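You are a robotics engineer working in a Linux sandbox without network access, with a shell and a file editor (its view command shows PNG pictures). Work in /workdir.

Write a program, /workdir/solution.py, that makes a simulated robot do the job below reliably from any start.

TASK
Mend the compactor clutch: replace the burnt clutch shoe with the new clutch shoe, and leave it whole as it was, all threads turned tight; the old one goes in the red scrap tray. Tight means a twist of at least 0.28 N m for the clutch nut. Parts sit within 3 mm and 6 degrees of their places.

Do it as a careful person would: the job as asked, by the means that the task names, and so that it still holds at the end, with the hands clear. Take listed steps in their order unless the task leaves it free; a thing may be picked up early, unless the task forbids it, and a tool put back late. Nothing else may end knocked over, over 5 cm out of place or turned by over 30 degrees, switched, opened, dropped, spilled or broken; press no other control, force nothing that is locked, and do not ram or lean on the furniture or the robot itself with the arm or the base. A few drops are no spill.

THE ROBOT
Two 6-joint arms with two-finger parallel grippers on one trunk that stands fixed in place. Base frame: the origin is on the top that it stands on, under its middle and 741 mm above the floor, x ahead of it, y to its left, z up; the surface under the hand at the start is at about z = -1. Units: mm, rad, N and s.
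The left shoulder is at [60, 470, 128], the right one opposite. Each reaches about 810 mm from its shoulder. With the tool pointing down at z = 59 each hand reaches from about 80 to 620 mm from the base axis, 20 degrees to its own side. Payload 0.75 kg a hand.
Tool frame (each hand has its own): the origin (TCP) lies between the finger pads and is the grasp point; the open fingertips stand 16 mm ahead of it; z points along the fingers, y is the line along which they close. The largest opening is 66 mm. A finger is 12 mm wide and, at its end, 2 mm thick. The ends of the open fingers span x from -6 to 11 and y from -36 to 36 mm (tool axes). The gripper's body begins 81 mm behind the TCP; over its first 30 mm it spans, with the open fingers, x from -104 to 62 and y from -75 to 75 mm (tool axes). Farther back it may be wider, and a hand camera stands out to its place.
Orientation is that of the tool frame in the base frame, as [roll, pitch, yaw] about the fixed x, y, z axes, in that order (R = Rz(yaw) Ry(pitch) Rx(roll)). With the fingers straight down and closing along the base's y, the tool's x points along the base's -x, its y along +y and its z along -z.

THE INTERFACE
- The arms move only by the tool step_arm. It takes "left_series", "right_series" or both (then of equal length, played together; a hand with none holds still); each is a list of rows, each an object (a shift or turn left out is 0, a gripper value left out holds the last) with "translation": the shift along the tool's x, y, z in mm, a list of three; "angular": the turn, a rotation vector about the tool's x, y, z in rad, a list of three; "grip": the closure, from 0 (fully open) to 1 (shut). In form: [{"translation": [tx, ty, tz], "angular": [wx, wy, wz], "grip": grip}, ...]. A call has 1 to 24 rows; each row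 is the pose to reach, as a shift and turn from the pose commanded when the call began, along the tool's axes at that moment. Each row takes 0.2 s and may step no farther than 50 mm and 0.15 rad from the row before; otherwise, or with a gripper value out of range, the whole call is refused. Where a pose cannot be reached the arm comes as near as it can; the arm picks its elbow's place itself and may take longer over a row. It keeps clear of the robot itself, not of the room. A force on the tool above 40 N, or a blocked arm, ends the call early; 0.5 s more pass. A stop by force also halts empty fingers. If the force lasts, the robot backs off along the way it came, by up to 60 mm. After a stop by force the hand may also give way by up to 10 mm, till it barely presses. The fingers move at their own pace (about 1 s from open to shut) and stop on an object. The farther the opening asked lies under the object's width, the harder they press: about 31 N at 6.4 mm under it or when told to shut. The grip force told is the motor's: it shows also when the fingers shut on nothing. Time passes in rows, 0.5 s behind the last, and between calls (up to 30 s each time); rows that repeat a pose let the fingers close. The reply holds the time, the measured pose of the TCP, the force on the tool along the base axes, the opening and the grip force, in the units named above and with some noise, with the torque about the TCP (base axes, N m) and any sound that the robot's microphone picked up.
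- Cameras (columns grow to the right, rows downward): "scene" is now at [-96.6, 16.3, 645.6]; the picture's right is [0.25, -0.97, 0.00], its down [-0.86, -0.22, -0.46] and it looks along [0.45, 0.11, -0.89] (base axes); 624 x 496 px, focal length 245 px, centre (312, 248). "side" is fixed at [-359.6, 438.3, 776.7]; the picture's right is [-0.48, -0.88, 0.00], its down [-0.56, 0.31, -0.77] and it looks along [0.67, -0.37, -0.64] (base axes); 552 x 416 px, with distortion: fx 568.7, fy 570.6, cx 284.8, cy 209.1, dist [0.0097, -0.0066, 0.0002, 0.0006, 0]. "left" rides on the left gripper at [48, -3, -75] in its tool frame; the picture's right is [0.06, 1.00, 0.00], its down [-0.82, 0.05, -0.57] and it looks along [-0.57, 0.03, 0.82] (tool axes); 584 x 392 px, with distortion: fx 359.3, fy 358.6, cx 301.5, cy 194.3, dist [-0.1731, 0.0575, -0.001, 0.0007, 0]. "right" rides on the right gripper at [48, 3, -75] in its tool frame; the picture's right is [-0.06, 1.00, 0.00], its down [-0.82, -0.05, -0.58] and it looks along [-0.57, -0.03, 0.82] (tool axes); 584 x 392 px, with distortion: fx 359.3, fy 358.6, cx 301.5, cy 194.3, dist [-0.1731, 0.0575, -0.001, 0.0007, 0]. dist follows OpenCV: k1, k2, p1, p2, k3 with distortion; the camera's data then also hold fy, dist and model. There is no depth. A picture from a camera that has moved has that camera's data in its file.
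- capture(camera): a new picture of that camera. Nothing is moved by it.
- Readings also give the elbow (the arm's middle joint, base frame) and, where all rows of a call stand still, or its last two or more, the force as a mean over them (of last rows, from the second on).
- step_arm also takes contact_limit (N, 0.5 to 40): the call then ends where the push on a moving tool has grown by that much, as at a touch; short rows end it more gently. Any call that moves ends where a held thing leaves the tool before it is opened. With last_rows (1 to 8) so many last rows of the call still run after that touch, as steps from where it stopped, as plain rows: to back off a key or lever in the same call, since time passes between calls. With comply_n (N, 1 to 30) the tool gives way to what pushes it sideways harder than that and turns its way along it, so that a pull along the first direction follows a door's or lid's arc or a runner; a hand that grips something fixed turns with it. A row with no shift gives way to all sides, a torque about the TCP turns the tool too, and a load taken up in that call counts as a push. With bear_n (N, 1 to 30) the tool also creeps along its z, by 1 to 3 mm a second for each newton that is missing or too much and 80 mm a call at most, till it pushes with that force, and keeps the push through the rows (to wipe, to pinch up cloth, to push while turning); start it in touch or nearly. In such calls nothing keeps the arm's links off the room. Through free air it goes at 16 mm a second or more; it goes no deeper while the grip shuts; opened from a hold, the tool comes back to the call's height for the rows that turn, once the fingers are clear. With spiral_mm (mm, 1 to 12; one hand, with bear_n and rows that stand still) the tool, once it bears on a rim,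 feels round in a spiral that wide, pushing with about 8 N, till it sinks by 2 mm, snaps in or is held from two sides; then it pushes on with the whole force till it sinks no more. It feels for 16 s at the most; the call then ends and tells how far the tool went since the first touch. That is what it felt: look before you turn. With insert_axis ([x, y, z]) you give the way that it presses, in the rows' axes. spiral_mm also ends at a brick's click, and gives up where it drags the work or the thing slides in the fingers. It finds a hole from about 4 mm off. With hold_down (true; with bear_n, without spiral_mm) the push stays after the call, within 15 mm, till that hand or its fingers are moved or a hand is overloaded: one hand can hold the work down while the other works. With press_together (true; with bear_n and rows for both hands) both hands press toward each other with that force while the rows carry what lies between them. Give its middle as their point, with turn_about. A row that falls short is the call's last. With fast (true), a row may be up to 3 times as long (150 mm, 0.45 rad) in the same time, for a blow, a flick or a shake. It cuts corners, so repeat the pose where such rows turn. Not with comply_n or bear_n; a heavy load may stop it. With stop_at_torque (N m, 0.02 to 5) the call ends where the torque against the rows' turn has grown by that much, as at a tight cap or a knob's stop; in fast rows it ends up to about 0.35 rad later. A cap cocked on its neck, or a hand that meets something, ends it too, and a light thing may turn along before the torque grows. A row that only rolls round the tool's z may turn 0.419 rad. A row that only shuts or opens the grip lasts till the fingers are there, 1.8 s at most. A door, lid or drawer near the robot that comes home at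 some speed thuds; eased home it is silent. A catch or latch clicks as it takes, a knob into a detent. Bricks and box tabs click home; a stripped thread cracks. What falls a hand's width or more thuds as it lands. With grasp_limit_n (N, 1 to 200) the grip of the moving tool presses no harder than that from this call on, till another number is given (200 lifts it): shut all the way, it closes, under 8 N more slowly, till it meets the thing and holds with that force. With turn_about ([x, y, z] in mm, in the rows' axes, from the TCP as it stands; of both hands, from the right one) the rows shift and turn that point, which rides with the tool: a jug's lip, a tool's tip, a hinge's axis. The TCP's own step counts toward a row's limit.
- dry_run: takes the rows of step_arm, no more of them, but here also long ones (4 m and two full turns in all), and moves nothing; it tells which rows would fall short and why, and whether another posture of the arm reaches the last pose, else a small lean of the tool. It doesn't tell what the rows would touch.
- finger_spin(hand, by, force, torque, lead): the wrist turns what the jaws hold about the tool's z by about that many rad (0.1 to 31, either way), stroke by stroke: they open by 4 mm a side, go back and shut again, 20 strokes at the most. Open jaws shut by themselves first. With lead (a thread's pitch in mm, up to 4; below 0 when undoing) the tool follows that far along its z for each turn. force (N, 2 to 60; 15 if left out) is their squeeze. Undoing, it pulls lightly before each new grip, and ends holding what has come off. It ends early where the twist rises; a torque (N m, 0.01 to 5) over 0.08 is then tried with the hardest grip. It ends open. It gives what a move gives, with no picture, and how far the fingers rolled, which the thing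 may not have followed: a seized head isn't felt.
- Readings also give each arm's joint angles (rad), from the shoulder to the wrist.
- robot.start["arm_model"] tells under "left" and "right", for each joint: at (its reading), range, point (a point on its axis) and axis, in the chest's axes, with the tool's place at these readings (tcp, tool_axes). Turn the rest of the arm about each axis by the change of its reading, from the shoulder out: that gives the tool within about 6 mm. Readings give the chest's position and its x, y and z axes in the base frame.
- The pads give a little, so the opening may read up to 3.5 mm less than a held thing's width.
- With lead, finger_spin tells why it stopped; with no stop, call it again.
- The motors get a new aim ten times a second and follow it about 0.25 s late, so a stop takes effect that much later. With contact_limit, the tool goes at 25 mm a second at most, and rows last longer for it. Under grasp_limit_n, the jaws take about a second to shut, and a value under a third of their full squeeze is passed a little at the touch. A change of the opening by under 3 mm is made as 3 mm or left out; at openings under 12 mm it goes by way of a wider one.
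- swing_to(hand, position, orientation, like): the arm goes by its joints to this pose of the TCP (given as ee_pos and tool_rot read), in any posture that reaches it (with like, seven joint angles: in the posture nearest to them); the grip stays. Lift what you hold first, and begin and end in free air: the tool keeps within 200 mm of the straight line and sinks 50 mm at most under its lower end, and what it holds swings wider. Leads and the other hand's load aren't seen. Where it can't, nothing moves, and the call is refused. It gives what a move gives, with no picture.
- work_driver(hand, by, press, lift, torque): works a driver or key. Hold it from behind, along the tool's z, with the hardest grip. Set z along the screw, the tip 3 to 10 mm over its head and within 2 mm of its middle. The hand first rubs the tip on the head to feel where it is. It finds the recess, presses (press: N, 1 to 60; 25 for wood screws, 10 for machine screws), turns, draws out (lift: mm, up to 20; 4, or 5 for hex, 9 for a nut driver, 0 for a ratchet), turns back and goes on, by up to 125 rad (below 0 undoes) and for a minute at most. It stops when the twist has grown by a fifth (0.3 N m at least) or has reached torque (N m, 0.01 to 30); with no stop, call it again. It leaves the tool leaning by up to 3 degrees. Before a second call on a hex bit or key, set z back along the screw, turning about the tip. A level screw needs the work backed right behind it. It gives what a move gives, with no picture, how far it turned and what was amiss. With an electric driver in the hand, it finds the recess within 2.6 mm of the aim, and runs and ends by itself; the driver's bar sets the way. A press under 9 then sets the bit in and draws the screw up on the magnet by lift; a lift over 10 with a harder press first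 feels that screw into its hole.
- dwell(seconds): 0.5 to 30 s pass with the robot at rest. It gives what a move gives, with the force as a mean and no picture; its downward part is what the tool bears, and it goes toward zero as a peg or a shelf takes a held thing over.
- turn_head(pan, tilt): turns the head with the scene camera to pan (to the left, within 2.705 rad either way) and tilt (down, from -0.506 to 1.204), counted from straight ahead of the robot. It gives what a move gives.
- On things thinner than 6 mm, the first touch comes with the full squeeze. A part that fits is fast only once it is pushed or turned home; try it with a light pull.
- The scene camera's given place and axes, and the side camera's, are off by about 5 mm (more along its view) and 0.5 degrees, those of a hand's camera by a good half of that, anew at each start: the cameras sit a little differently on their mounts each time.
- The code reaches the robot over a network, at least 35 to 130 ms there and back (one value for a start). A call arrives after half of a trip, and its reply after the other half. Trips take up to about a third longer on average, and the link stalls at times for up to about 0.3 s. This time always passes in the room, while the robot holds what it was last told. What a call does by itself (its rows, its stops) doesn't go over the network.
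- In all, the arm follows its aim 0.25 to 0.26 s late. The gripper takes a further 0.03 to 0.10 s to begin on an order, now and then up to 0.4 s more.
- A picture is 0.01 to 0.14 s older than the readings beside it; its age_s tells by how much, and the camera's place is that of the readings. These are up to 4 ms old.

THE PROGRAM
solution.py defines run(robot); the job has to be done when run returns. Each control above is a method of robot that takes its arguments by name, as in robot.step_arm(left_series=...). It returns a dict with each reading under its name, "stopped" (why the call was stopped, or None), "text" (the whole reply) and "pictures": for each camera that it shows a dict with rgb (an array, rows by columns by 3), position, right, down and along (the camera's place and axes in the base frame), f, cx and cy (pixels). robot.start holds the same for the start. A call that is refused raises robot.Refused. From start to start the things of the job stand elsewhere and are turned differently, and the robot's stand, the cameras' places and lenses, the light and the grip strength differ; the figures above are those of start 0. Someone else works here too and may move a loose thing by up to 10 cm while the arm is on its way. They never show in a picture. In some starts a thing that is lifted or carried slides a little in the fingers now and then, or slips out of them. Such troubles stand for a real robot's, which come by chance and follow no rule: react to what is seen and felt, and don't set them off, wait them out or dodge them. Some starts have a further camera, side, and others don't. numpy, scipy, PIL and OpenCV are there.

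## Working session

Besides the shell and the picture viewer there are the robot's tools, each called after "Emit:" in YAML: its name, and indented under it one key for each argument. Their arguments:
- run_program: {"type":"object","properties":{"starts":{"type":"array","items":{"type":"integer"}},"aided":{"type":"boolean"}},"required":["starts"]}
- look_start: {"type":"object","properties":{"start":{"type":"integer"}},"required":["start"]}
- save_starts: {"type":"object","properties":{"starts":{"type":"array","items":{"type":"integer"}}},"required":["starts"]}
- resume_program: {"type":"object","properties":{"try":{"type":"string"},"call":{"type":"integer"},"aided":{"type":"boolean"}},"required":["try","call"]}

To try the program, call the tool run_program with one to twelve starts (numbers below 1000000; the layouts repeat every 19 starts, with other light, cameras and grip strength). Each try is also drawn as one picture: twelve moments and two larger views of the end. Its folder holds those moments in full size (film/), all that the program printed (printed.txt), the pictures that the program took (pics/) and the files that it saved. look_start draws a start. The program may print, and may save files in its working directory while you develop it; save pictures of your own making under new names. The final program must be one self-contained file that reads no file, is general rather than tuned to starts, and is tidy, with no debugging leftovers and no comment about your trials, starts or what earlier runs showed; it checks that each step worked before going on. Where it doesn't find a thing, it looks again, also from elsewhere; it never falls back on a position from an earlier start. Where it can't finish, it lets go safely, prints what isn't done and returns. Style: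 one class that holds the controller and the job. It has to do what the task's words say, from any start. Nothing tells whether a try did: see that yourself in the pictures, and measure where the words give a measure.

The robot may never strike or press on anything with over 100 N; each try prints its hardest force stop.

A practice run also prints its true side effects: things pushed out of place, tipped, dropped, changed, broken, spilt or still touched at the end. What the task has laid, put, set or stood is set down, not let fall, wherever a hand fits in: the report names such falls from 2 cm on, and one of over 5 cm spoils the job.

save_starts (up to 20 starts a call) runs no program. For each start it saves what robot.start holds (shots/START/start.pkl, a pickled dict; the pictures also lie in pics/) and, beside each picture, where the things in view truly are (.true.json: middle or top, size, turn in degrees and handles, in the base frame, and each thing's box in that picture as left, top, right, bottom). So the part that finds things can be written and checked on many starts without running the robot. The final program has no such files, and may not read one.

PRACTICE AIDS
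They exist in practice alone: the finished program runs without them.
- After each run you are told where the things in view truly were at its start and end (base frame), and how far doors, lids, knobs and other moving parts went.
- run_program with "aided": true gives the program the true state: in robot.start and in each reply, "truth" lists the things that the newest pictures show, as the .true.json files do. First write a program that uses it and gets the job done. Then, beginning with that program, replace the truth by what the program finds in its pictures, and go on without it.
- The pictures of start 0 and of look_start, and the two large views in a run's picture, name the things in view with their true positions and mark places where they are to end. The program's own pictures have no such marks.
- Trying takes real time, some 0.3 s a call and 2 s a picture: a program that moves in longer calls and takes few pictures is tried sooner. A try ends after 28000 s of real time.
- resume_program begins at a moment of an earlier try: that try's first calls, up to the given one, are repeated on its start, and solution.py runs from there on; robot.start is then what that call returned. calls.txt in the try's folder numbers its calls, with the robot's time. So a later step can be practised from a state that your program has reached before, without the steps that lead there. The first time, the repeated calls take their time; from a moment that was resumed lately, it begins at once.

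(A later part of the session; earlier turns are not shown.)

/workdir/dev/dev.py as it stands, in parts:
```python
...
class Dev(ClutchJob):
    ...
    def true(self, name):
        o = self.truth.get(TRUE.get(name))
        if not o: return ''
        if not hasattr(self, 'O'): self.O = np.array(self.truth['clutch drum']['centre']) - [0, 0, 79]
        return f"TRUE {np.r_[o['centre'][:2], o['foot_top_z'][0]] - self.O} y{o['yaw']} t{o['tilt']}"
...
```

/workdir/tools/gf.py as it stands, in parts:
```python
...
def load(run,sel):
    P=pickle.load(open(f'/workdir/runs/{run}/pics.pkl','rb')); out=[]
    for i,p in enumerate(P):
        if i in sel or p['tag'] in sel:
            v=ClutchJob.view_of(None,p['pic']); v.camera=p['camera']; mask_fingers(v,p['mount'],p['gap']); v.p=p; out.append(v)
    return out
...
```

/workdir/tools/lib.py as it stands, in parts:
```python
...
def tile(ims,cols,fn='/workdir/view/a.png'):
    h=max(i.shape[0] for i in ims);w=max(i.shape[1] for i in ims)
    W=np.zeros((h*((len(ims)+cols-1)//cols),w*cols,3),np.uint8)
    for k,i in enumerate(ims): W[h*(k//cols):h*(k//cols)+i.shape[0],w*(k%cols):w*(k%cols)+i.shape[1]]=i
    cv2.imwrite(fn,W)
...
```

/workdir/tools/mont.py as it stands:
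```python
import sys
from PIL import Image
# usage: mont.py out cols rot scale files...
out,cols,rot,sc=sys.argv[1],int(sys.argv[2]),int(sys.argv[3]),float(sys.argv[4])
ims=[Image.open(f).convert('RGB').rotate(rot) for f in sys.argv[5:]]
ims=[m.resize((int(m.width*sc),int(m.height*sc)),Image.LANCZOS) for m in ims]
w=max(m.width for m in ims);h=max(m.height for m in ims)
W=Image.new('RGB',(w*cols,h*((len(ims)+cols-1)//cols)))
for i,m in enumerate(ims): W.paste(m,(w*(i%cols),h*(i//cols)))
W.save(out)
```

View /workdir/runs/025_start0/film.png

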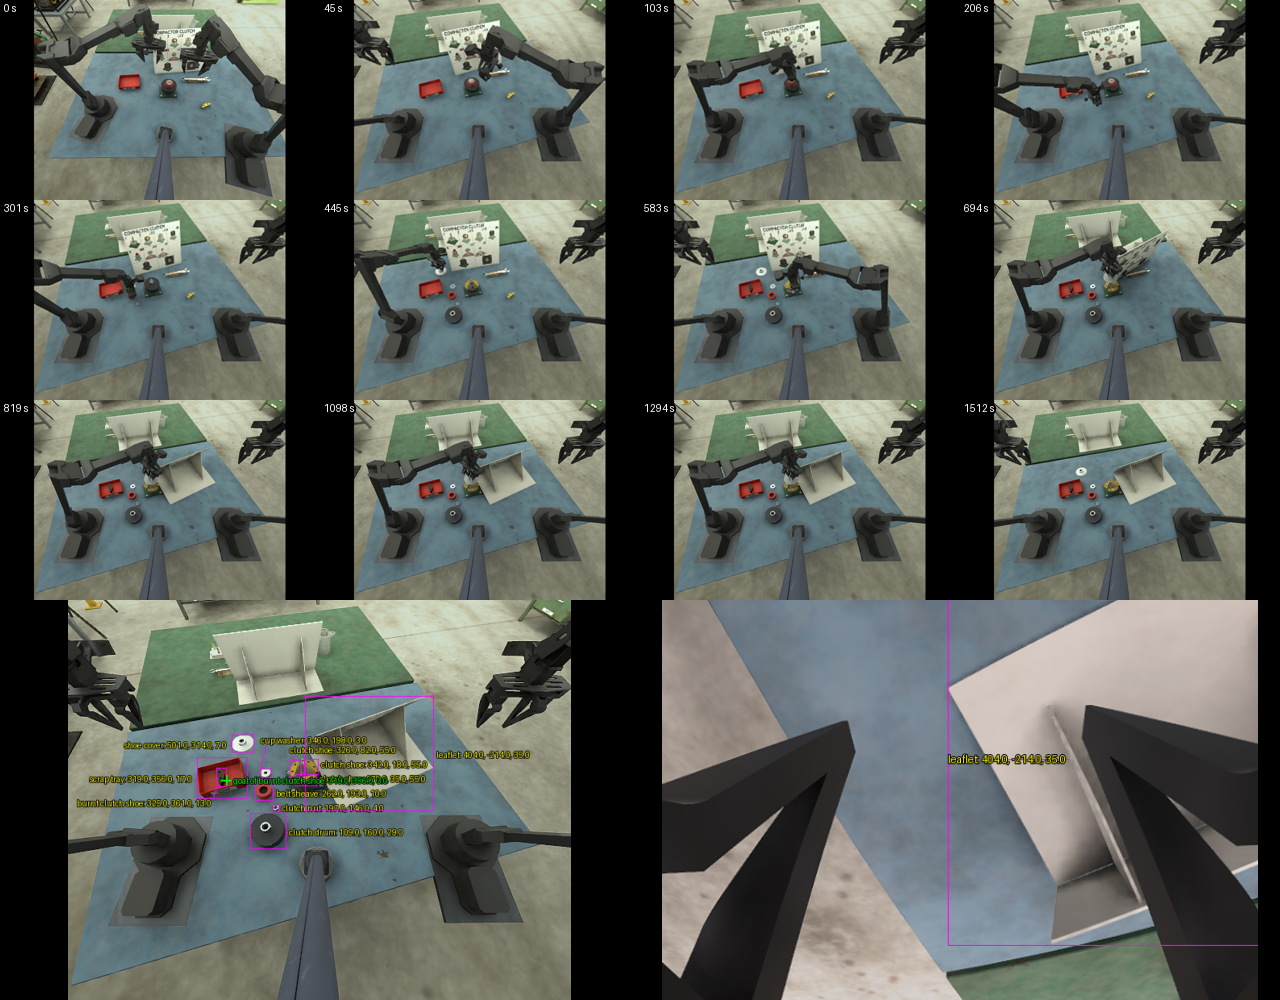

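```bash
cd /workdir && grep -E "MARK|TROUBLE|!!|END" runs/025_start0/log.txt | cut -c1-220; wc runs/025_start0/log.txt
```

```text
[31] MARK nut on the table t=71
[115] MARK washer on the table t=223
[145] MARK sheave on the table t=266
[177] MARK drum on the table t=313
[234] MARK cover on the table t=397
[280] MARK burnt shoe in the scrap tray t=465
[315] MARK new shoe on the clutch t=520
[387] MARK cover on the clutch t=635
[395] TROUBLE in take the cover is no longer where it was | l [190.1 266.7  41.4] t0.1 F[0.6 1.3 2.4] Tz0.04 gap55.8/0.1
[419] TROUBLE in put the cover is not seen in the fingers | l [  4.5   0.4 166. ] t0.7 F[-2.   3.2 -2.8] Tz0.03 gap33.3/31.1 part[  3.    2.  146.1]
[493]  TROUBLE in insert the cover does not go home | l [ 2.3 -3.  95.1] t1.1 F[-1.8  0.1  4.3] Tz-0.06 gap33.4/31.1 part[ 0.1 -0.1 74.4]
[585]  TROUBLE in insert the cover does not go home | l [ 2.5 -3.2 96.2] t0.7 F[-1.6 -0.3  3.4] Tz-0.02 gap33.4/31.2 part[ 0.1 -0.4 76.5]
[682]  TROUBLE in insert the cover does not go home | l [ 1.5 -2.  95.3] t0.9 F[-2.   2.2  6.9] Tz-0.01 gap33.3/31.2 part[ 0.1 -0.5 75.6]
[722] TROUBLE in put the cover is not seen in the fingers | l [  3.3  -0.6 163.1] t0.7 F[-2.6  3.6 -2.1] Tz0.04 gap33.3/30.5 part[  1.8   1.3 142.5]
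[813]  TROUBLE in insert the cover does not go home | l [ 1.7 -2.  96.2] t0.6 F[-0.7  2.   4.1] Tz0.15 gap33.3/31.0 part[ 0.1  0.1 75. ]
[903]  TROUBLE in insert the cover does not go home | l [ 2.2 -2.7 95. ] t0.8 F[-1.9  1.9  8.3] Tz0.1 gap33.4/30.7 part[-0.2 -0.4 75.5]
[950] TROUBLE in put the cover is not seen in the fingers | l [  2.9  -2.9 160.5] t0.3 F[ 0.3 -0.2 -0.5] Tz0.02 gap33.4/31.5 part[  0.3  -1.  139.5]
[965] END real 1186 cpu 31
  559 10671 57226 runs/025_start0/log.txt
```

```bash
cd /workdir && awk -F'[][]' '$2>=115 && $2<=387' runs/025_start0/log.txt | grep -vE "travel|> find|MARK" | cut -c1-170
```

```text
[115]  see nut sup 0.95 n 103 [-118.6  100.9    1.1] y30.5 t0.4 TRUE [-118.  101.    0.] y-149.0 t0
[115] where nut -> on the table | l [-135.8  135.6   59.2] t0.3 F[ 0.9 -2.   0.4] Tz-0.01 gap65.9/0.0
[117]  see washer sup 0.80 n 85 [ -0.3  -0.3 109.5] y103.8 t0.3 TRUE [  0.   0. 109.] y-76.0 t0
[117] where washer -> on the clutch | l [-28.7  37.7 171.2] t1.1 F[-1.6  2.  -1. ] Tz0.01 gap65.9/0.1
[118] plan washer on the table -> (left <[-2.6 -1.5 17.5] y30 t0.0> on the table [352.   196.    -0.79]) | l [-28.7  37.7 171.2] t1.1 F[-1.6  2.  -1. ] Tz0.01 gap65.9/0.1
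[118] > take washer <[-2.6 -1.5 17.5] y30 t0.0>
[122]  see washer sup 0.64 n 65 [  0.   -0.2 108.9] y103.9 t0.2 TRUE [  0.   0. 109.] y-76.0 t0
[123]  settle x1 miss 0.68 -> None | l [  2.4  -2.  138.2] t0.3 F[-0.2  0.6  1. ] Tz0.0 gap54.1/0.1
[124]  settle x0 miss 0.63 -> None | l [  2.   -2.5 127.6] t0.2 F[ 1.8 -1.1  1.3] Tz0.02 gap54.1/0.0
[125]  grasp washer -> None | l [  1.9  -2.9 127. ] t0.2 F[ 0.2 -0.5  4.3] Tz0.0 gap39.4/30.8
[130]  slide to (27.99) -> 26.86 | l [  1.2  -2.8 153.9] t0.3 F[ 0.5  0.6 -2.3] Tz-0.02 gap39.4/30.3 part[ -0.9   0.  135.8]
[130] > put on the table [352.   196.    -0.79]
[134]  see washer sup 0.83 n 80 [ 30.6 153.6  11.4] y120.1 t0.4 TRUE [ 31. 154.  12.] y-59.0 t0
[134]  held [ 3.43  0.07 18.16] t0.4 change [ 0.11 -0.41  0.04] [-0.17  0.41  0.02]
[138]  slide to (-9) -> -0.74 | l [ 33.5 151.1  17.4] t0.2 F[-2.2  3.3 10.2] Tz0.01 gap39.4/30.5 part[ 30.5 152.9  -0.7]
[140]  let_go 54 -> None | l [ 33.6 151.1  17.3] t0.2 F[-0.3  0.4 -0.7] Tz0.01 gap54.2/0.1
[145]  see washer sup 0.85 n 100 [ 30.5 152.8  -0.4] y-0.2 t0.3 TRUE [ 31. 153.   0.] y-59.0 t0
[145] where washer -> on the table | l [ -4.5 184.3  66.9] t0.4 F[ 2.3 -1.2 -0.2] Tz0.01 gap65.9/0.0
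[147]  see sheave sup 0.84 n 147 [ 0.4 -0.6 85.7] y101.8 t0.4 TRUE [ 0.  0. 86.] y-76.0 t0
[147] where sheave -> on the clutch | l [-29.9  44.5 173.2] t0.6 F[-1.4  2.6 -0.7] Tz0.01 gap65.9/0.2
[148] plan sheave on the table -> (left <[-2.6 -1.5 29. ] y30 t0.0> on the table [268.   192.    -0.79]) | l [-29.9  44.5 173.2] t0.6 F[-1.4  2.6 -0.7] Tz0.01 gap65.9/0.2
[148] > take sheave <[-2.6 -1.5 29. ] y30 t0.0>
[152]  see sheave sup 0.96 n 131 [ 0.1 -0.  85.9] y101.8 t0.4 TRUE [ 0.  0. 86.] y-76.0 t0
[153]  settle x1 miss 0.39 -> None | l [  2.2  -2.1 130.2] t0.3 F[-2.   2.9 -0.3] Tz-0.01 gap65.9/0.0
[154]  settle x0 miss 0.51 -> None | l [  2.1  -2.9 115.1] t0.2 F[ 0.  -0.7  1.2] Tz-0.02 gap65.9/0.1
[155]  grasp sheave -> None | l [  2.4  -2.8 115.1] t0.2 F[-0.7 -0.9  4.7] Tz-0.05 gap57.4/30.9
[164]  slide to (50.96) -> 49.84 | l [  3.2  -3.3 165. ] t0.4 F[-2.   3.  -3.2] Tz0.04 gap57.4/31.4 part[  1.   -0.8 135.8]
[164] > put on the table [268.   192.    -0.79]
[168]  see sheave sup 0.91 n 135 [-54.1 147.7   9.6] y89.9 t0.5 TRUE [-54. 148.  10.] y-84.0 t1
[168]  held [ 3.66  0.01 30.35] t0.2 change [ 0.12 -0.1   1.18] [0.17 0.32 0.23]
[171]  slide to (-9) -> -0.49 | l [-51.4 144.   29.9] t0.4 F[-2.2  2.4  8.3] Tz0.03 gap57.3/30.1 part[-53.  147.1  -0.5]
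[173]  let_go 66.00 -> None | l [-52.2 144.2  29.6] t0.2 F[ 0.2  0.2 -0.6] Tz0.03 gap65.9/0.0
[177]  see sheave sup 0.78 n 141 [-52.9 147.4  -1.2] y-0.5 t0.2 TRUE [-53. 148.   0.] y-84.0 t0
[177] where sheave -> on the table | l [-87.5 188.2  90.1] t0.2 F[ 1.6 -1.8 -0.2] Tz0.02 gap65.9/0.1
[179]  see drum sup 0.85 n 220 [ 0.4 -0.2 48.6] y103.7 t0.2 TRUE [ 1.  0. 49.] y-76.0 t0
[179] where drum -> on the clutch | l [-41.2  60.4 200. ] t0.4 F[-1.4  2.8 -0.1] Tz0.01 gap65.9/0.1
[180] plan drum on the table -> (left <[-2.6 -1.5 57. ] y30 t0.0> on the table [116.   160.    -0.79]) | l [-41.2  60.4 200. ] t0.4 F[-1.4  2.8 -0.1] Tz0.01 gap65.9/0.1
[180] > take drum <[-2.6 -1.5 57. ] y30 t0.0>
[184]  see drum sup 0.83 n 120 [ 0.1 -0.3 48.8] y103.7 t0.2 TRUE [ 1.  0. 49.] y-76.0 t0
[186]  settle x2 miss 0.85 -> None | l [  2.7  -3.  132. ] t0.4 F[ 0.2 -0.6 -0.8] Tz0.0 gap44.0/0.1
[189]  settle x2 miss 0.45 -> None | l [  2.   -2.7 105.3] t0.4 F[ 0.  -1.1 -1. ] Tz0.08 gap44.0/0.1
[190]  grasp drum -> None | l [  2.3  -2.6 105.3] t0.3 F[ 0.  -0.1  0.6] Tz0.04 gap29.8/31.2
[196]  slide to (88.10) -> 12.28 | l [  2.5  -2.6 117.5] t0.5 F[-1.1  0.1 -7.1] Tz-0.02 gap29.8/30.8 part[ 0.2 -0.1 61.1]
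[197]  slide to (88.10) -> 13.18 | l [  2.4  -2.9 118.4] t0.5 F[-1.  -0.1 -7. ] Tz-0.04 gap29.8/30.9 part[ 0.3 -0.3 62. ]
[219]  slide to (88.10) -> 88.93 | l [  2.6  -3.5 194.2] t0.1 F[-2.4  4.6 -6.6] Tz0.02 gap29.8/30.7 part[  0.6  -1.5 137.7]
[219] > put on the table [116.   160.    -0.79]
[223]  see drum sup 0.90 n 119 [-205.3  117.    12.2] y59.6 t0.6 TRUE [-205.  117.   12.] y-119.0 t0
[223]  held [ 3.04  0.2  56.65] t0.2 change [0.15 0.25 0.16] [-0.19 -0.07 -0.31]
[227]  slide to (-9) -> -0.36 | l [-205.8  112.2   56.3] t0.2 F[-1.5  4.3 13.3] Tz0.04 gap29.8/31.5 part[-205.6  115.    -0.4]
[229]  let_go 44 -> None | l [-206.1  112.3   56.3] t0.2 F[0.3 0.2 0.1] Tz0.02 gap43.7/0.0
[234]  see drum sup 0.90 n 248 [-205.3  114.9   -0.6] y-0.1 t0.2 TRUE [-206.  115.    0.] y-119.0 t0
[234] where drum -> on the table | l [-224.   186.2  156. ] t0.5 F[ 0.6 -1.3  0.5] Tz0.0 gap65.8/0.0
[236]  see cover sup 0.85 n 176 [-0.3 -0.2 67.2] y103.7 t0.5 TRUE [ 0.  0. 67.] y-76.0 t0
[236] where cover -> on the clutch | l [-37.2  55.7 163.6] t1.4 F[-1.7  3.5 -0.8] Tz-0.06 gap65.8/0.0
[237] plan cover on the table -> (left <[-2.6 -1.5 21. ] y30 t0.0> on the table [508.   312.    -0.79]) | l [-37.2  55.7 163.6] t1.4 F[-1.7  3.5 -0.8] Tz-0.06 gap65.8/0.0
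[237] > take cover <[-2.6 -1.5 21. ] y30 t0.0>
[241]  see cover sup 0.83 n 111 [-0.1 -0.1 67.1] y103.6 t0.8 TRUE [ 0.  0. 67.] y-76.0 t0
[243]  settle x2 miss 0.96 -> None | l [  1.9  -1.1 105.1] t0.7 F[ 1.3 -0.2 -0.4] Tz0.0 gap47.7/0.1
[245]  settle x1 miss 0.46 -> None | l [ 1.8 -2.4 88.4] t0.8 F[ 0.4 -0.2  0.5] Tz0.0 gap47.7/0.1
[246]  grasp cover -> None | l [ 1.9 -2.  88.1] t0.8 F[0.1 1.7 2.6] Tz-0.03 gap33.4/31.3
[262]  slide to (69.78) -> 70.11 | l [  2.3  -2.5 158.2] t0.2 F[-0.3  1.5 -3.1] Tz0.0 gap33.4/31.1 part[  0.1  -0.2 137.2]
[262] > put on the table [508.   312.    -0.79]
[266]  see cover sup 0.87 n 129 [188.  269.3  13.2] y120.3 t0.3 TRUE [188. 271.  14.] y-59.0 t0
[266]  held [ 3.31  0.1  21.04] t0.5 change [0.27 0.09 0.08] [ 0.09 -0.53 -0.  ]
[270]  slide to (-9) -> -1.60 | l [190.1 266.1  19.5] t0.9 F[-2.9  0.6 11.3] Tz0.03 gap33.4/31.4 part[187.5 267.6  -1.6]
[272]  let_go 48 -> None | l [189.8 266.2  19.5] t0.8 F[-0.1 -0.5  0.1] Tz0.02 gap48.3/0.1
[277]  see cover sup 0.93 n 217 [186.6 268.1  -0.6] y-3.1 t0.1 TRUE [187. 269.   0.] y-59.0 t0
[277] where cover -> on the table | l [123.2 287.3 101.9] t0.3 F[ 3.1 -0.5  0.1] Tz-0.05 gap65.9/0.0
[279]  see find_burnt_shoe sup 0.82 n 479 [-0.  -0.3  0.2] y-166.3 t0.1 
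[280] find_tray ns -> True | l [-44.7  64.4 172.4] t0.5 F[-1.2  2.7 -1.1] Tz-0.01 gap65.9/0.0
[282]  see burnt_shoe sup 0.80 n 171 [-36.7  -9.9  45.5] y-166.5 t1.5 TRUE [-37.  -9.  46.] y-166.0 t0
[282] where burnt shoe -> on the clutch | l [-66.2  43.6 143. ] t0.1 F[ 0.4 -0.8  1.2] Tz0.01 gap65.9/0.1
[282] plan burnt shoe in the scrap tray -> (left <[ 1.9  3.  28.9] y-90 t6.9> in the scrap tray None) | l [-66.2  43.6 143. ] t0.1 F[ 0.4 -0.8  1.2] Tz0.01 gap65.9/0.1
[282] > take burnt shoe <[ 1.9  3.  28.9] y-90 t6.9>
[286]  see burnt_shoe sup 0.84 n 168 [-37.  -10.6  46. ] y-166.8 t1.4 TRUE [-37.  -9.  46.] y-166.0 t0
[287]  settle x1 miss 0.77 -> None | l [-40.  -13.8  86.7] t12.2 F[ 0.3 -3.2  0.2] Tz0.06 gap31.0/0.1
[288]  settle x0 miss 0.37 -> None | l [-39.7 -13.8  75.3] t12.0 F[ 0.3 -0.6  0.9] Tz-0.01 gap31.0/0.0
[289]  grasp burnt shoe -> None | l [-39.6 -13.7  75. ] t11.9 F[ 0.4 -0.5  5. ] Tz-0.09 gap23.8/31.0
[295]  slide to (22.51) -> 22.34 | l [-40.  -15.2  97.2] t12.5 F[-0.2 -1.1 -3.7] Tz0.02 gap22.9/31.1 part[-37.3 -11.4  68.3]
[295] > put in the scrap tray None
[299]  see burnt_shoe sup 0.93 n 167 [  9.3 316.8  47.3] y-68.6 t5.6 TRUE [  9. 316.  46.] y-68.0 t5
[299]  held [ 2.7  -1.77 31.59] t6.9 change [-0.35  1.08  2.62] [2.31 5.96 0.87]
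[300]  find_tray ns -> True | l [ 12.9 313.4  78.4] t11.5 F[ 1.9 -0.5 -1.1] Tz-0.02 gap22.9/31.3 part[  9.3 316.8  47.3]
[308]  slide to (-9) -> -0.97 | l [ 14.8 315.7  34.5] t7.0 F[-3.2  1.2 16.6] Tz-0.04 gap22.9/31.2 part[ 10.4 316.1   3. ]
[310]  let_go 31 -> None | l [ 15.5 315.6  34.3] t6.9 F[ 1.5 -0.3  1.2] Tz-0.02 gap30.9/0.0
[315]  see burnt_shoe sup 0.92 n 204 [ 10.7 315.7   2.4] y-70.0 t0.6 TRUE [ 10. 316.   4.] y-70.0 t0
[315] where burnt shoe -> in the scrap tray | l [-47.4 336.7 101.5] t0.3 F[ 1.6 -1.2  0.8] Tz-0.03 gap65.9/0.1
[318]  see new_shoe sup 0.95 n 209 [ -54.8 -281.7    1.2] y38.1 t0.8 TRUE [11. 37. 46.] y74.0 t0
[318] where new shoe -> on the table | l [ -80.7 -193.9   42. ] t30.1 F[-1.3  4.4 -0.1] Tz0.03 gap65.9/0.1
[318] plan new shoe on the clutch -> (right <[ 1.9 -3.  28.9] y90 t6.9> on the clutch None) | l [ -80.7 -193.9   42. ] t30.1 F[-1.3  4.4 -0.1] Tz0.03 gap65.9/0.1
[318] > take new shoe <[ 1.9 -3.  28.9] y90 t6.9>
[325]  see new_shoe sup 0.96 n 183 [ -55.3 -279.4    0.2] y37.8 t0.5 TRUE [11. 37. 46.] y74.0 t0
[328]  settle x3 miss 0.83 -> None | r [ -52.  -279.7   41.7] t7.1 F[ 0.   0.  -0.3] Tz-0.02 gap39.0/0.2
[329]  settle x0 miss 1.00 -> None | r [ -52.  -279.6   30. ] t7.4 F[-0.1 -0.6  2. ] Tz0.05 gap39.0/0.0
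[330]  grasp new shoe -> None | r [ -52.2 -279.8   28.9] t7.2 F[0.  0.5 2.7] Tz0.04 gap23.4/30.9
[332]  slide to (8.00) -> 7.52 | r [ -53.2 -280.7   36.4] t7.0 F[-1.2  0.7 -2.7] Tz-0.02 gap22.6/31.2 part[ -56.4 -280.2    7.7]
[332] > put on the clutch None
[337]  see new_shoe sup 0.83 n 147 [-34.5  -9.4  75.1] y-167.2 t11.2 TRUE [11. 37. 46.] y74.0 t0
[337]  held [ 5.44  0.11 29.52] t9.6 change [ 3.03 -1.25  0.79] [ 9.55  6.27 -1.55]
[337]  > insert <[284.7  34.4  45.2] y-166 t0.0>
[343]   settle x5 miss 0.64 -> None | r [-37.3  -8.6  93. ] t9.7 F[ 0.4  1.2 -2. ] Tz0.03 gap22.4/31.4 part[-36.9  -8.9  63. ]
[346]   slide to (-4 [0. 0. 0.]) -> 12.36 | r [-38.3  -8.2  88.3] t10.4 F[1.4 2.  0.3] Tz0.02 gap22.4/31.3 part[-37.   -8.1  58.4]
[348]   slide to (16.36 [0. 0. 0.]) -> 27.83 | r [-37.6  -8.7 103.8] t10.0 F[-1.1 -2.  -0.5] Tz0.0 gap22.4/31.1 part[-37.1  -8.9  73.8]
[349]   slide to (-4 [0. 0. 0.]) -> 27.94 | r [-37.2  -8.  104. ] t10.1 F[-0.9 -1.1 -1.4] Tz0.0 gap22.4/30.7 part[-36.7  -8.1  73.9]
[354]   settle x4 miss 0.54 -> None | r [-35.8  -9.  105.6] t9.5 F[-1.2 -3.2 -2.8] Tz0.03 gap22.4/30.2 part[-35.4  -9.4  75.6]
[361]   slide to (-4 [1.8 0.  0. ]) -> 12.54 | r [-37.2  -8.3  88.5] t10.1 F[0.2 1.9 1.9] Tz-0.02 gap22.4/31.6 part[-36.2  -8.3  58.5]
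[369]   settle x7 miss 0.39 -> None | r [-39.3  -7.3  91.1] t9.5 F[-0.3 -0.2 -3.5] Tz-0.03 gap22.4/30.5 part[-39.   -7.7  61.1]
[371]   slide to (-4 [-1.33  1.22  0.  ]) -> 14.03 | r [-39.4  -5.2  90.1] t10.2 F[1.1 2.6 0.7] Tz0.0 gap22.4/30.6 part[-38.9  -5.2  60. ]
[375]   settle x3 miss 0.46 -> None | r [-37.3 -10.2  93.1] t9.7 F[ 2.9  2.2 -2.6] Tz0.05 gap22.4/31.3 part[-36.9 -10.5  63.1]
[380]   slide to (-4 [ 0.16 -1.79  0.  ]) -> 1.49 | r [-39.6 -10.   77.3] t11.6 F[-0.8 -1.4  5.8] Tz-0.05 gap22.4/31.2 part[-36.4  -9.5  47.5]
[382]  let_go 31 -> None | r [-39.4 -10.   77.2] t11.6 F[0.  2.1 0.9] Tz0.03 gap31.4/0.1
[387]  see new_shoe sup 1.00 n 223 [-37.   -8.9  45.4] y-165.5 t0.4 TRUE [11. 37. 46.] y74.0 t0
[387] where new shoe -> on the clutch | r [-63.6 -63.3 142.7] t0.2 F[ 0.6  0.2 -0.6] Tz0.02 gap65.9/0.1
```

```bash
cd /workdir && awk -F'[][]' '$2>=387 && $2<=515' runs/025_start0/log.txt | grep -vE "> find|MARK|settle" | cut -c1-170; grep "see cover" runs/025_start0/log.txt | awk -F'[][]' '$2>515' | cut -c1-120; ls runs/025_start0/film; ls runs/025_start0/v | awk -F_ '$1>=390 && $1<=500'
```

```text
[387]  see new_shoe sup 1.00 n 223 [-37.   -8.9  45.4] y-165.5 t0.4 TRUE [11. 37. 46.] y74.0 t0
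[387] where new shoe -> on the clutch | r [-63.6 -63.3 142.7] t0.2 F[ 0.6  0.2 -0.6] Tz0.02 gap65.9/0.1
[389]   travel <[ 300.  -446.4  300. ] y180 t0.0> -> None | r [ -21.7 -490.2  296.5] t1.6 F[-2.8  1.3 -0.7] Tz0.02 gap65.9/0.1
[390]  travel <[444.9 330.4 100.2] y161 t0.0> -> None | l [121.7 280.7 102. ] t0.6 F[-1.3  1.1 -0.1] Tz-0.01 gap65.9/0.0
[391]  see cover sup 0.93 n 217 [186.7 268.   -0.4] y-3.0 t0.1 TRUE [187. 269.   0.] y-59.0 t0
[391] where cover -> on the table | l [121.7 280.7 102. ] t0.6 F[-1.3  1.1 -0.1] Tz-0.01 gap65.9/0.0
[391] plan cover on the clutch -> (left <[ 2.6 -1.5 21. ] y150 t0.0> on the clutch None) | l [121.7 280.7 102. ] t0.6 F[-1.3  1.1 -0.1] Tz-0.01 gap65.9/0.0
[391] > take cover <[ 2.6 -1.5 21. ] y150 t0.0>
[394]  travel <[511.2 309.8  39.8] y147 t0.1> -> None | l [190.1 266.7  41.4] t0.1 F[0.6 1.3 2.4] Tz0.04 gap55.8/0.1
[395]  see cover sup 0.05 n 8 [179.3 267.4  -1.1] y-3.0 t0.2 TRUE [269. 279.   0.] y-63.0 t0
[395] TROUBLE in take the cover is no longer where it was | l [190.1 266.7  41.4] t0.1 F[0.6 1.3 2.4] Tz0.04 gap55.8/0.1
[397]  travel <[444.9 330.2 100.4] y161 t0.0> -> None | l [120.5 287.5 101. ] t0.2 F[ 2.5 -0.3  0.4] Tz0.02 gap55.8/0.0
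[400]  travel <[490.1 375.3 100.4] y103 t0.0> -> None | l [170.3 331.4 101. ] t0.1 F[-2.9  0.2 -0.6] Tz0.02 gap65.9/0.0
[402]  travel <[352.9 356.1 219.8] y161 t0.0> -> None | l [ 29.2 315.5 221.9] t0.8 F[ 2.  -0.4  0.6] Tz-0.03 gap65.9/0.0
[404]  travel <[524.8 336.9 100.8] y164 t0.0> -> None | l [202.  290.7  97.1] t0.7 F[-3.   0.4 -0.1] Tz-0.04 gap65.9/0.0
[405]  see cover sup 0.91 n 213 [268.1 277.7  -1.1] y2.7 t0.1 TRUE [269. 279.   0.] y-63.0 t0
[405] where cover -> on the table | l [202.  290.7  97.1] t0.7 F[-3.   0.4 -0.1] Tz-0.04 gap65.9/0.0
[405] plan cover on the clutch -> (left <[ 2.6 -1.5 21. ] y150 t0.0> on the clutch None) | l [202.  290.7  97.1] t0.7 F[-3.   0.4 -0.1] Tz-0.04 gap65.9/0.0
[405] > take cover <[ 2.6 -1.5 21. ] y150 t0.0>
[408]  travel <[592.8 319.8  39.1] y153 t0.1> -> None | l [271.2 277.   38.7] t0.1 F[ 0.9 -0.4  0.6] Tz-0.03 gap55.8/0.1
[409]  see cover sup 0.82 n 145 [268.8 277.5  -1.7] y2.7 t0.2 TRUE [269. 279.   0.] y-63.0 t0
[414]  grasp cover -> None | l [270.9 276.5  18.1] t0.1 F[ 3.4 -1.7  0.1] Tz0.07 gap33.3/30.7
[416]  slide to (8.00) -> 6.58 | l [270.8 275.6  24.7] t0.1 F[ 2.1 -1.5 -2. ] Tz0.02 gap33.3/30.7 part[268.6 276.6   4.9]
[416] > put on the clutch None
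[418]  travel <[323.8  41.8 159.9] y134 t0.1> -> None | l [  4.5   0.4 166. ] t0.7 F[-2.   3.2 -2.8] Tz0.03 gap33.3/31.1 part[  3.    2.  146.1]
[419]  see cover sup 0.45 n 65 [  2.4   2.7 145.3] y-18.2 t0.8 TRUE [  3.   3. 142.] y-83.0 t2
[419] TROUBLE in put the cover is not seen in the fingers | l [  4.5   0.4 166. ] t0.7 F[-2.   3.2 -2.8] Tz0.03 gap33.3/31.1 part[  3.    2.  146.1]
[421] slide to (8.00) -> 8.67 | l [  3.2  -0.4 174.6] t0.2 F[-0.4  0.7 -3.2] Tz0.0 gap33.3/31.0 part[  1.5   1.3 154.8]
[422] > put on the table [508.   312.    -0.79]
[424]  travel <[510.1 310.9  31. ] y150 t0.1> -> None | l [188.7 267.7  32.7] t0.2 F[ 0.4  0.  -1.7] Tz-0.03 gap33.3/30.7 part[186.6 268.7  12.9]
[425]  see cover sup 0.62 n 91 [185.7 269.3  12.1] y0.7 t1.7 TRUE [186. 270.  10.] y-67.0 t2
[425]  held [ 3.49  0.24 20.64] t1.7 change [1.14 0.36 0.82] [ 1.63 -0.71  0.92]
[428]  slide to (-9) -> 1.54 | l [190.3 267.3  22.2] t1.6 F[-0.5  1.6  4.1] Tz0.08 gap33.3/31.3 part[187.4 268.7   1.5]
[430]  let_go 48 -> None | l [190.5 267.3  22. ] t1.6 F[ 1.1 -0.6  0. ] Tz0.0 gap48.3/0.1
[433]  travel <[445.6 330.9 102.3] y161 t0.0> -> None | l [123.8 289.4 104.5] t0.5 F[ 3.1 -0.7  0.7] Tz-0.02 gap48.3/0.1
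[435]  see cover sup 0.95 n 223 [187.5 268.9  -0.6] y-3.1 t0.1 TRUE [188. 270.   0.] y-67.0 t0
[435] where cover -> on the table | l [123.4 289.5 104.6] t0.5 F[ 2.4 -0.6  0. ] Tz-0.01 gap65.9/0.0
[435] plan cover on the clutch -> (left <[ 2.6 -1.5 21. ] y150 t0.0> on the clutch None) | l [123.4 289.5 104.6] t0.5 F[ 2.4 -0.6  0. ] Tz-0.01 gap65.9/0.0
[435] > take cover <[ 2.6 -1.5 21. ] y150 t0.0>
[438]  travel <[512.  310.7  39.6] y147 t0.1> -> None | l [190.2 267.2  39.7] t0.2 F[0.3 0.1 0.9] Tz0.0 gap56.0/0.0
[439]  see cover sup 0.88 n 155 [188.4 268.3  -1.3] y-2.9 t0.2 TRUE [188. 270.   0.] y-67.0 t0
[442]  grasp cover -> None | l [191.  266.1  19.7] t0.3 F[-0.9 -0.6  3.9] Tz-0.03 gap33.4/31.5
[444]  slide to (8.00) -> 8.49 | l [191.7 265.9  28.2] t0.2 F[ 0.9 -0.9 -2.8] Tz0.01 gap33.4/31.1 part[189.1 268.1   7.2]
[444] > put on the clutch None
[447]  travel <[324.1  40.7 161.1] y134 t0.2> -> None | l [  1.9  -3.7 162.4] t0.4 F[-1.6  2.8 -2.2] Tz0.03 gap33.4/31.0 part[ -0.2  -0.9 141.4]
[448]  see cover sup 0.62 n 90 [ -0.8  -0.8 141.9] y-16.8 t1.0 TRUE [  0.  -1. 141.] y-81.0 t1
[448]  held [ 4.05  0.2  20.64] t0.7 change [ 0.64 -0.34 -0.33] [-0.45  0.78 -0.42]
[448]  > insert <[322.   43.5  66.2] y-17 t0.0>
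[462]   slide to (-4 [0. 0. 0.]) -> 7.82 | l [ 2.5 -3.1 95.5] t1.0 F[-3.3  5.2  7.2] Tz0.18 gap33.4/30.7 part[ 0.1 -0.2 74.8]
[463]   slide to (11.82 [0. 0. 0.]) -> 11.67 | l [ 2.3 -3.1 99.3] t1.0 F[-0.6  0.7 -2.1] Tz-0.02 gap33.4/30.9 part[ 0.   0.1 78.7]
[465]   slide to (-4 [0. 0. 0.]) -> 8.40 | l [ 2.2 -3.2 96.1] t0.8 F[-2.   4.3  8.6] Tz0.09 gap33.4/31.2 part[-0.1 -0.2 75.4]
[466]   slide to (12.40 [1.8 0.  0. ]) -> 11.67 | l [ 2.5 -2.7 99.3] t0.6 F[-2.6  1.2 -3.9] Tz0.05 gap33.4/30.4 part[ 0.   0.5 78.7]
[469]   slide to (-4 [1.8 0.  0. ]) -> 8.78 | l [ 2.2 -3.5 96.5] t0.7 F[-3.4  4.5  5.2] Tz0.06 gap33.4/30.9 part[-0.2 -0.4 75.8]
[470]   slide to (12.78 [-1.33  1.22  0.  ]) -> 11.60 | l [ 2.  -2.4 99.3] t0.8 F[ 2.3 -1.4 -3.6] Tz-0.02 gap33.4/31.3 part[-0.4  0.7 78.6]
[472]   slide to (-4 [-1.33  1.22  0.  ]) -> 7.34 | l [ 2.  -3.3 95.1] t1.2 F[-1.6  2.7  9.2] Tz0.11 gap33.4/31.0 part[-0.2 -0.4 74.3]
[473]   slide to (11.34 [ 0.16 -1.79  0.  ]) -> 12.47 | l [  2.5  -3.1 100.1] t0.9 F[-0.7  1.1 -3.3] Tz-0.01 gap33.4/30.6 part[ 0.2  0.1 79.5]
[475]   slide to (-4 [ 0.16 -1.79  0.  ]) -> 9.17 | l [ 2.4 -3.2 96.8] t0.8 F[-2.7  4.7 10.1] Tz-0.04 gap33.4/31.0 part[ 0.   0.  76.2]
[478]   slide to (13.17 [1.1  1.43 0.  ]) -> 13.69 | l [  2.3  -2.6 101.4] t0.6 F[-1.8  1.1 -3. ] Tz0.02 gap33.4/31.3 part[-0.2  0.5 80.7]
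[480]   slide to (-4 [1.1  1.43 0.  ]) -> 7.81 | l [ 2.6 -3.  95.5] t0.9 F[-3.3  3.7  9.3] Tz0.06 gap33.4/30.9 part[ 0.2 -0.  74.8]
[481]   slide to (11.81 [-1.77 -0.31  0.  ]) -> 12.59 | l [  1.9  -2.3 100.3] t1.0 F[ 0.7 -0.4 -4.1] Tz0.0 gap33.4/30.9 part[-0.4  0.8 79.6]
[484]   slide to (-4 [-1.77 -0.31  0.  ]) -> 7.92 | l [ 1.7 -3.  95.6] t1.1 F[-0.8  2.4  5.3] Tz-0.1 gap33.4/30.7 part[-0.5  0.  74.9]
[486]   slide to (11.92 [ 1.52 -0.97  0.  ]) -> 10.98 | l [ 2.4 -3.1 98.6] t0.6 F[-1.2 -0.6  0. ] Tz-0.03 gap33.4/30.9 part[-0.1  0.1 78. ]
[489]   slide to (-4 [ 1.52 -0.97  0.  ]) -> 8.29 | l [ 2.2 -3.2 96. ] t0.7 F[-5.2  5.   6.3] Tz-0.04 gap33.4/30.8 part[-0.1 -0.1 75.3]
[490]   slide to (12.29 [-0.47  1.74  0.  ]) -> 11.00 | l [ 2.1 -2.5 98.7] t0.8 F[ 1.3 -3.5 -3.6] Tz0.01 gap33.4/31.2 part[-0.3  0.5 78. ]
[493]   slide to (-4 [-0.47  1.74  0.  ]) -> 7.43 | l [ 2.3 -3.  95.1] t1.1 F[-1.8  0.1  4.3] Tz-0.06 gap33.4/31.1 part[ 0.1 -0.1 74.4]
[493]  TROUBLE in insert the cover does not go home | l [ 2.3 -3.  95.1] t1.1 F[-1.8  0.1  4.3] Tz-0.06 gap33.4/31.1 part[ 0.1 -0.1 74.4]
[505] slide to (62.47) -> 62.24 | l [  1.8  -2.9 157.3] t0.5 F[-0.3  0.2 -3.7] Tz0.01 gap33.4/31.4 part[ -0.6   0.2 136.7]
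[506] > put on the table [508.   312.    -0.79]
[509]  travel <[511.2 309.7  31.9] y150 t0.7> -> None | l [188.4 267.2  31.3] t0.7 F[ 0.5  0.  -0.3] Tz0.01 gap33.3/30.9 part[185.2 269.4  10.6]
[510]  see cover sup 0.56 n 83 [183.1 270.2   8.9] y-2.4 t2.2 TRUE [185. 270.   6.] y-67.0 t0
[510]  held [ 6.56 -0.12 22.47] t2.8 change [ 2.5  -0.32  1.82] [ 1.91  1.55 -2.38]
[512]  slide to (-9) -> 2.48 | l [191.  265.8  25.2] t2.8 F[-2.2  0.3  7.2] Tz-0.05 gap33.3/30.9 part[186.1 268.3   2.5]
[514]  let_go 48 -> None | l [190.3 266.1  25. ] t2.6 F[-2.1 -0.1 -0.7] Tz0.03 gap48.3/0.2
[519]  see cover sup 0.94 n 220 [187.6 267.6  -0.9] y-3.4 t0.0 TRUE [188. 269.   0.] y-67.0 t0
[523]  see cover sup 0.82 n 145 [188.2 267.4  -1.6] y-3.1 t0.4 TRUE [188. 269.   0.] y-67.0 t0
[532]  see cover sup 0.64 n 93 [ -0.   -0.7 141.8] y-16.1 t0.4 TRUE [  0.  -1. 141.] y-80.0 t1
[602]  see cover sup 0.67 n 96 [186.9 267.2  12.9] y0.4 t0.5 TRUE [187. 268.  14.] y-64.0 t0
[614]  see cover sup 0.93 n 219 [186.6 269.2  -1.3] y2.4 t0.2 TRUE [187. 270.   0.] y-64.0 t0
[618]  see cover sup 0.90 n 159 [187.  268.7  -1.3] y2.4 t0.2 TRUE [187. 270.   0.] y-64.0 t0
[627]  see cover sup 0.69 n 101 [  0.9   0.1 139.5] y-16.2 t0.3 TRUE [  1.   0. 139.] y-83.0 t0
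[698]  see cover sup 0.77 n 112 [187.3 267.7  12.5] y0.0 t0.4 TRUE [187. 269.  14.] y-66.0 t0
[710]  see cover sup 0.93 n 218 [187.  267.8  -1. ] y3.1 t0.1 TRUE [187. 269.   0.] y-66.0 t0
[714]  see cover sup 0.87 n 153 [187.2 267.4  -1.2] y3.0 t0.2 TRUE [187. 269.   0.] y-66.0 t0
[722]  see cover sup 0.52 n 76 [  1.3   1.4 143.8] y-16.1 t1.1 TRUE [  2.   1. 142.] y-86.0 t1
[728]  see cover sup 0.55 n 79 [185.6 268.   13.6] y1.4 t0.3 TRUE [186. 269.  14.] y-70.0 t0
[740]  see cover sup 0.95 n 223 [187.7 268.1  -0.5] y-3.3 t0.2 TRUE [188. 269.   0.] y-69.0 t0
[744]  see cover sup 0.82 n 144 [188.  267.8  -1.3] y-3.3 t0.4 TRUE [188. 269.   0.] y-69.0 t0
[755]  see cover sup 0.70 n 102 [  0.4  -1.  140.5] y-16.2 t0.6 TRUE [  1.  -1. 140.] y-83.0 t0
[829]  see cover sup 0.68 n 100 [186.  269.3  12.2] y0.3 t0.7 TRUE [186. 271.  13.] y-66.0 t0
[841]  see cover sup 0.94 n 221 [187.  268.7  -0.5] y-3.3 t0.1 TRUE [188. 270.   0.] y-66.0 t0
[845]  see cover sup 0.89 n 156 [187.6 268.   -1.4] y-3.2 t0.3 TRUE [188. 270.   0.] y-66.0 t0
[854]  see cover sup 0.65 n 94 [ -0.6  -0.4 140.6] y-15.7 t0.2 TRUE [  0.   0. 140.] y-80.0 t1
[922]  see cover sup 0.61 n 89 [185.8 268.2  11.3] y-1.3 t0.2 TRUE [186. 269.  13.] y-65.0 t0
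[933]  see cover sup 0.94 n 222 [186.3 269.   -0.6] y-2.8 t0.2 TRUE [187. 270.   0.] y-65.0 t0
[937]  see cover sup 0.82 n 143 [187.  268.8  -1.2] y-2.0 t0.4 TRUE [187. 270.   0.] y-65.0 t0
[950]  see cover sup 0.52 n 76 [  0.7  -0.3 140.8] y-16.4 t0.7 TRUE [  1.  -1. 139.] y-79.0 t0
[956]  see cover sup 0.76 n 112 [186.2 271.   10.1] y0.2 t0.4 TRUE [186. 272.  11.] y-63.0 t0
00_0s.png
01_45s.png
02_103s.png
03_206s.png
04_301s.png
05_445s.png
06_583s.png
07_694s.png
08_819s.png
09_1098s.png
10_1294s.png
11_1512s.png
0391_051_cover.jpg
0395_052_cover.jpg
0405_053_cover.jpg
0409_054_cover.jpg
0419_055_cover.jpg
0425_056_cover.jpg
0435_057_cover.jpg
0439_058_cover.jpg
0448_059_cover.jpg
```

```bash
cd /workdir && cat > /tmp/t.py <<'EOF'
exec(open('/workdir/tools/lib.py').read())
R='/workdir/runs/025_start0/'
a=cv2.imread(R+'film/08_819s.png'); print(a.shape)
b=cv2.imread(R+'film/05_445s.png')
c=cv2.imread(R+'v/0419_055_cover.jpg'); d=cv2.imread(R+'v/0448_059_cover.jpg')
f=lambda im:cv2.resize(im[60:290,150:480],None,fx=2,fy=2,interpolation=cv2.INTER_CUBIC)
g=lambda im:cv2.resize(im,(660,443),interpolation=cv2.INTER_AREA)
tile([f(b),f(a),g(c),g(d)],2)
EOF
python3 /tmp/t.py; cat shots/0/pics/000_scene.true.json | python3 -c "
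import json,sys
for o in json.load(sys.stdin):
    if 'leaf' in o['name'] or 'span' in o['name']: print(o)"
```

```text
(400, 640, 3)Traceback (most recent call last):
  File "<string>", line 4, in <module>
    if 'leaf' in o['name'] or 'span' in o['name']: print(o)
                 ~^^^^^^^^
TypeError: string indices must be integers, not 'str'
```

View /workdir/view/a.png

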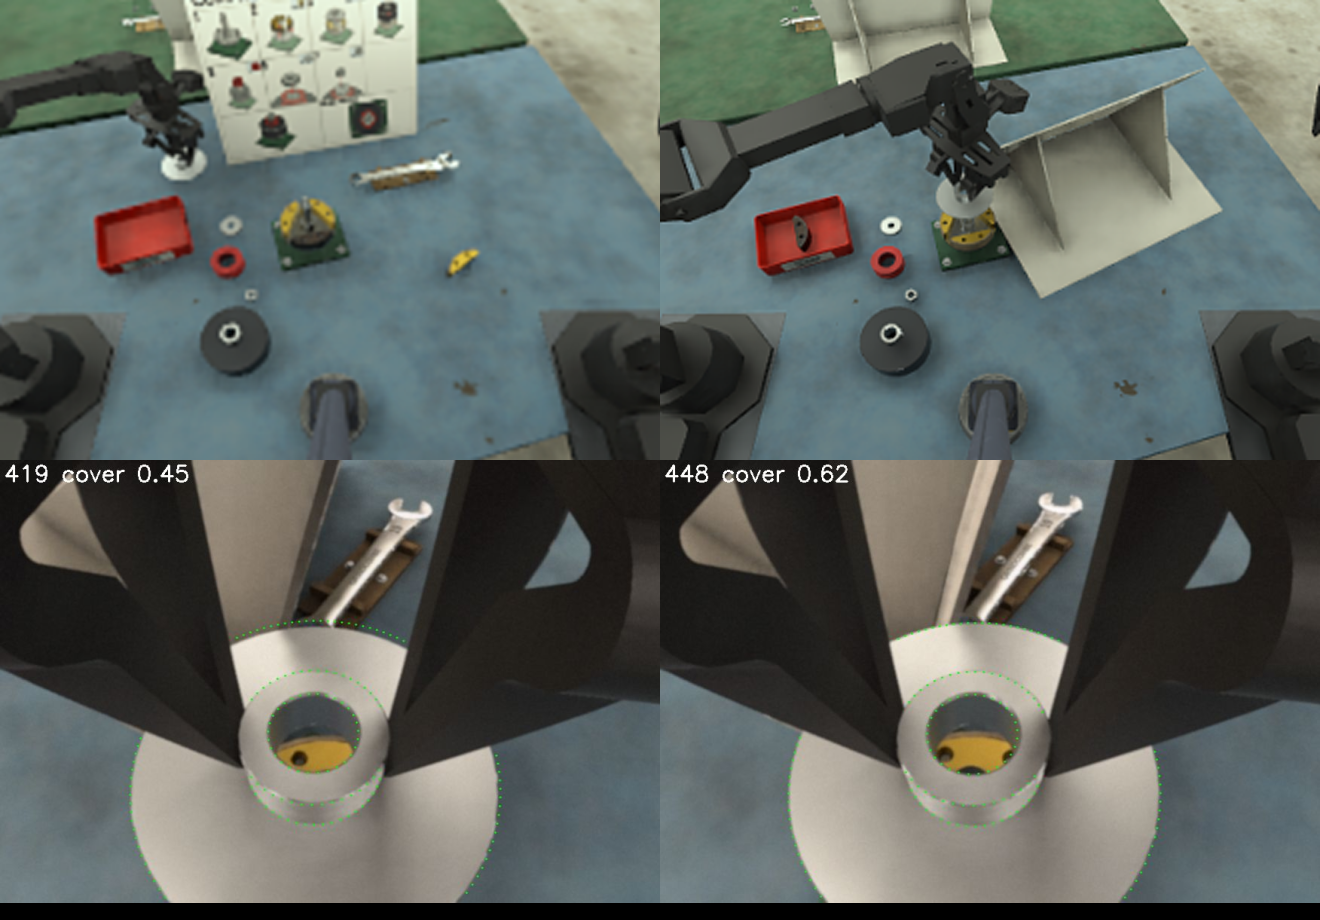

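```bash
cd /workdir && python3 -c "
import json,glob
for s in range(19):
    d=json.load(open(f'shots/{s}/pics/000_scene.true.json'))
    L=d if isinstance(d,list) else [v for v in d.values() if isinstance(v,list)][0]
    for o in L:
        if 'leaf' in o['name']: print(s,{k:v for k,v in o.items() if k in ('centre','size','yaw','tilt','foot_top_z')})
"; ls shots/*/pics/000_side.png | head -20; python3 tools/mont.py view/a.png 2 0 1 $(ls shots/*/pics/000_side.png | head -4)
```

```text
0 {'centre': [620.0, 23.0, 132.0], 'size': [420.0, 193.0, 265.0], 'yaw': -70.0, 'tilt': 0, 'foot_top_z': [-1.0, 265.0]}
1 {'centre': [591.0, -103.0, 123.0], 'size': [420.0, 193.0, 265.0], 'yaw': -77.0, 'tilt': 0, 'foot_top_z': [-10.0, 256.0]}
2 {'centre': [673.0, -85.0, 131.0], 'size': [420.0, 193.0, 265.0], 'yaw': -83.0, 'tilt': 0, 'foot_top_z': [-2.0, 263.0]}
3 {'centre': [623.0, -250.0, 132.0], 'size': [420.0, 193.0, 265.0], 'yaw': -96.0, 'tilt': 0, 'foot_top_z': [-1.0, 265.0]}
4 {'centre': [539.0, -158.0, 125.0], 'size': [420.0, 193.0, 265.0], 'yaw': -103.0, 'tilt': 0, 'foot_top_z': [-7.0, 258.0]}
5 {'centre': [644.0, -123.0, 132.0], 'size': [420.0, 193.0, 265.0], 'yaw': -93.0, 'tilt': 0, 'foot_top_z': [-1.0, 264.0]}
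6 {'centre': [560.0, -9.0, 123.0], 'size': [420.0, 193.0, 265.0], 'yaw': -73.0, 'tilt': 0, 'foot_top_z': [-9.0, 256.0]}
7 {'centre': [526.0, -191.0, 126.0], 'size': [420.0, 193.0, 265.0], 'yaw': -102.0, 'tilt': 0, 'foot_top_z': [-7.0, 259.0]}
8 {'centre': [527.0, -230.0, 128.0], 'size': [420.0, 193.0, 265.0], 'yaw': -107.0, 'tilt': 0, 'foot_top_z': [-5.0, 260.0]}
9 {'centre': [557.0, -75.0, 123.0], 'size': [420.0, 193.0, 265.0], 'yaw': -86.0, 'tilt': 0, 'foot_top_z': [-10.0, 255.0]}
10 {'centre': [576.0, -155.0, 131.0], 'size': [420.0, 193.0, 265.0], 'yaw': -105.0, 'tilt': 0, 'foot_top_z': [-1.0, 264.0]}
11 {'centre': [606.0, 15.0, 123.0], 'size': [420.0, 193.0, 265.0], 'yaw': -88.0, 'tilt': 0, 'foot_top_z': [-10.0, 256.0]}
12 {'centre': [488.0, -207.0, 127.0], 'size': [420.0, 193.0, 265.0], 'yaw': -100.0, 'tilt': 0, 'foot_top_z': [-6.0, 259.0]}
13 {'centre': [598.0, -102.0, 126.0], 'size': [420.0, 193.0, 265.0], 'yaw': -89.0, 'tilt': 0, 'foot_top_z': [-7.0, 259.0]}
14 {'centre': [533.0, 162.0, 127.0], 'size': [420.0, 193.0, 265.0], 'yaw': -76.0, 'tilt': 0, 'foot_top_z': [-6.0, 259.0]}
15 {'centre': [630.0, -18.0, 132.0], 'size': [420.0, 193.0, 265.0], 'yaw': -68.0, 'tilt': 0, 'foot_top_z': [-1.0, 265.0]}
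16 {'centre': [617.0, -7.0, 130.0], 'size': [420.0, 193.0, 265.0], 'yaw': -86.0, 'tilt': 0, 'foot_top_z': [-2.0, 263.0]}
17 {'centre': [467.0, -362.0, 123.0], 'size': [420.0, 193.0, 265.0], 'yaw': -109.0, 'tilt': 0, 'foot_top_z': [-9.0, 256.0]}
18 {'centre': [529.0, 213.0, 127.0], 'size': [420.0, 193.0, 265.0], 'yaw': -81.0, 'tilt': 0, 'foot_top_z': [-5.0, 260.0]}
shots/0/pics/000_side.png
shots/1/pics/000_side.png
shots/10/pics/000_side.png
shots/11/pics/000_side.png
shots/12/pics/000_side.png
shots/13/pics/000_side.png
shots/14/pics/000_side.png
shots/15/pics/000_side.png
shots/16/pics/000_side.png
shots/17/pics/000_side.png
shots/18/pics/000_side.png
shots/2/pics/000_side.png
shots/3/pics/000_side.png
shots/4/pics/000_side.png
shots/5/pics/000_side.png
shots/6/pics/000_side.png
shots/7/pics/000_side.png
shots/8/pics/000_side.png
shots/9/pics/000_side.png
```

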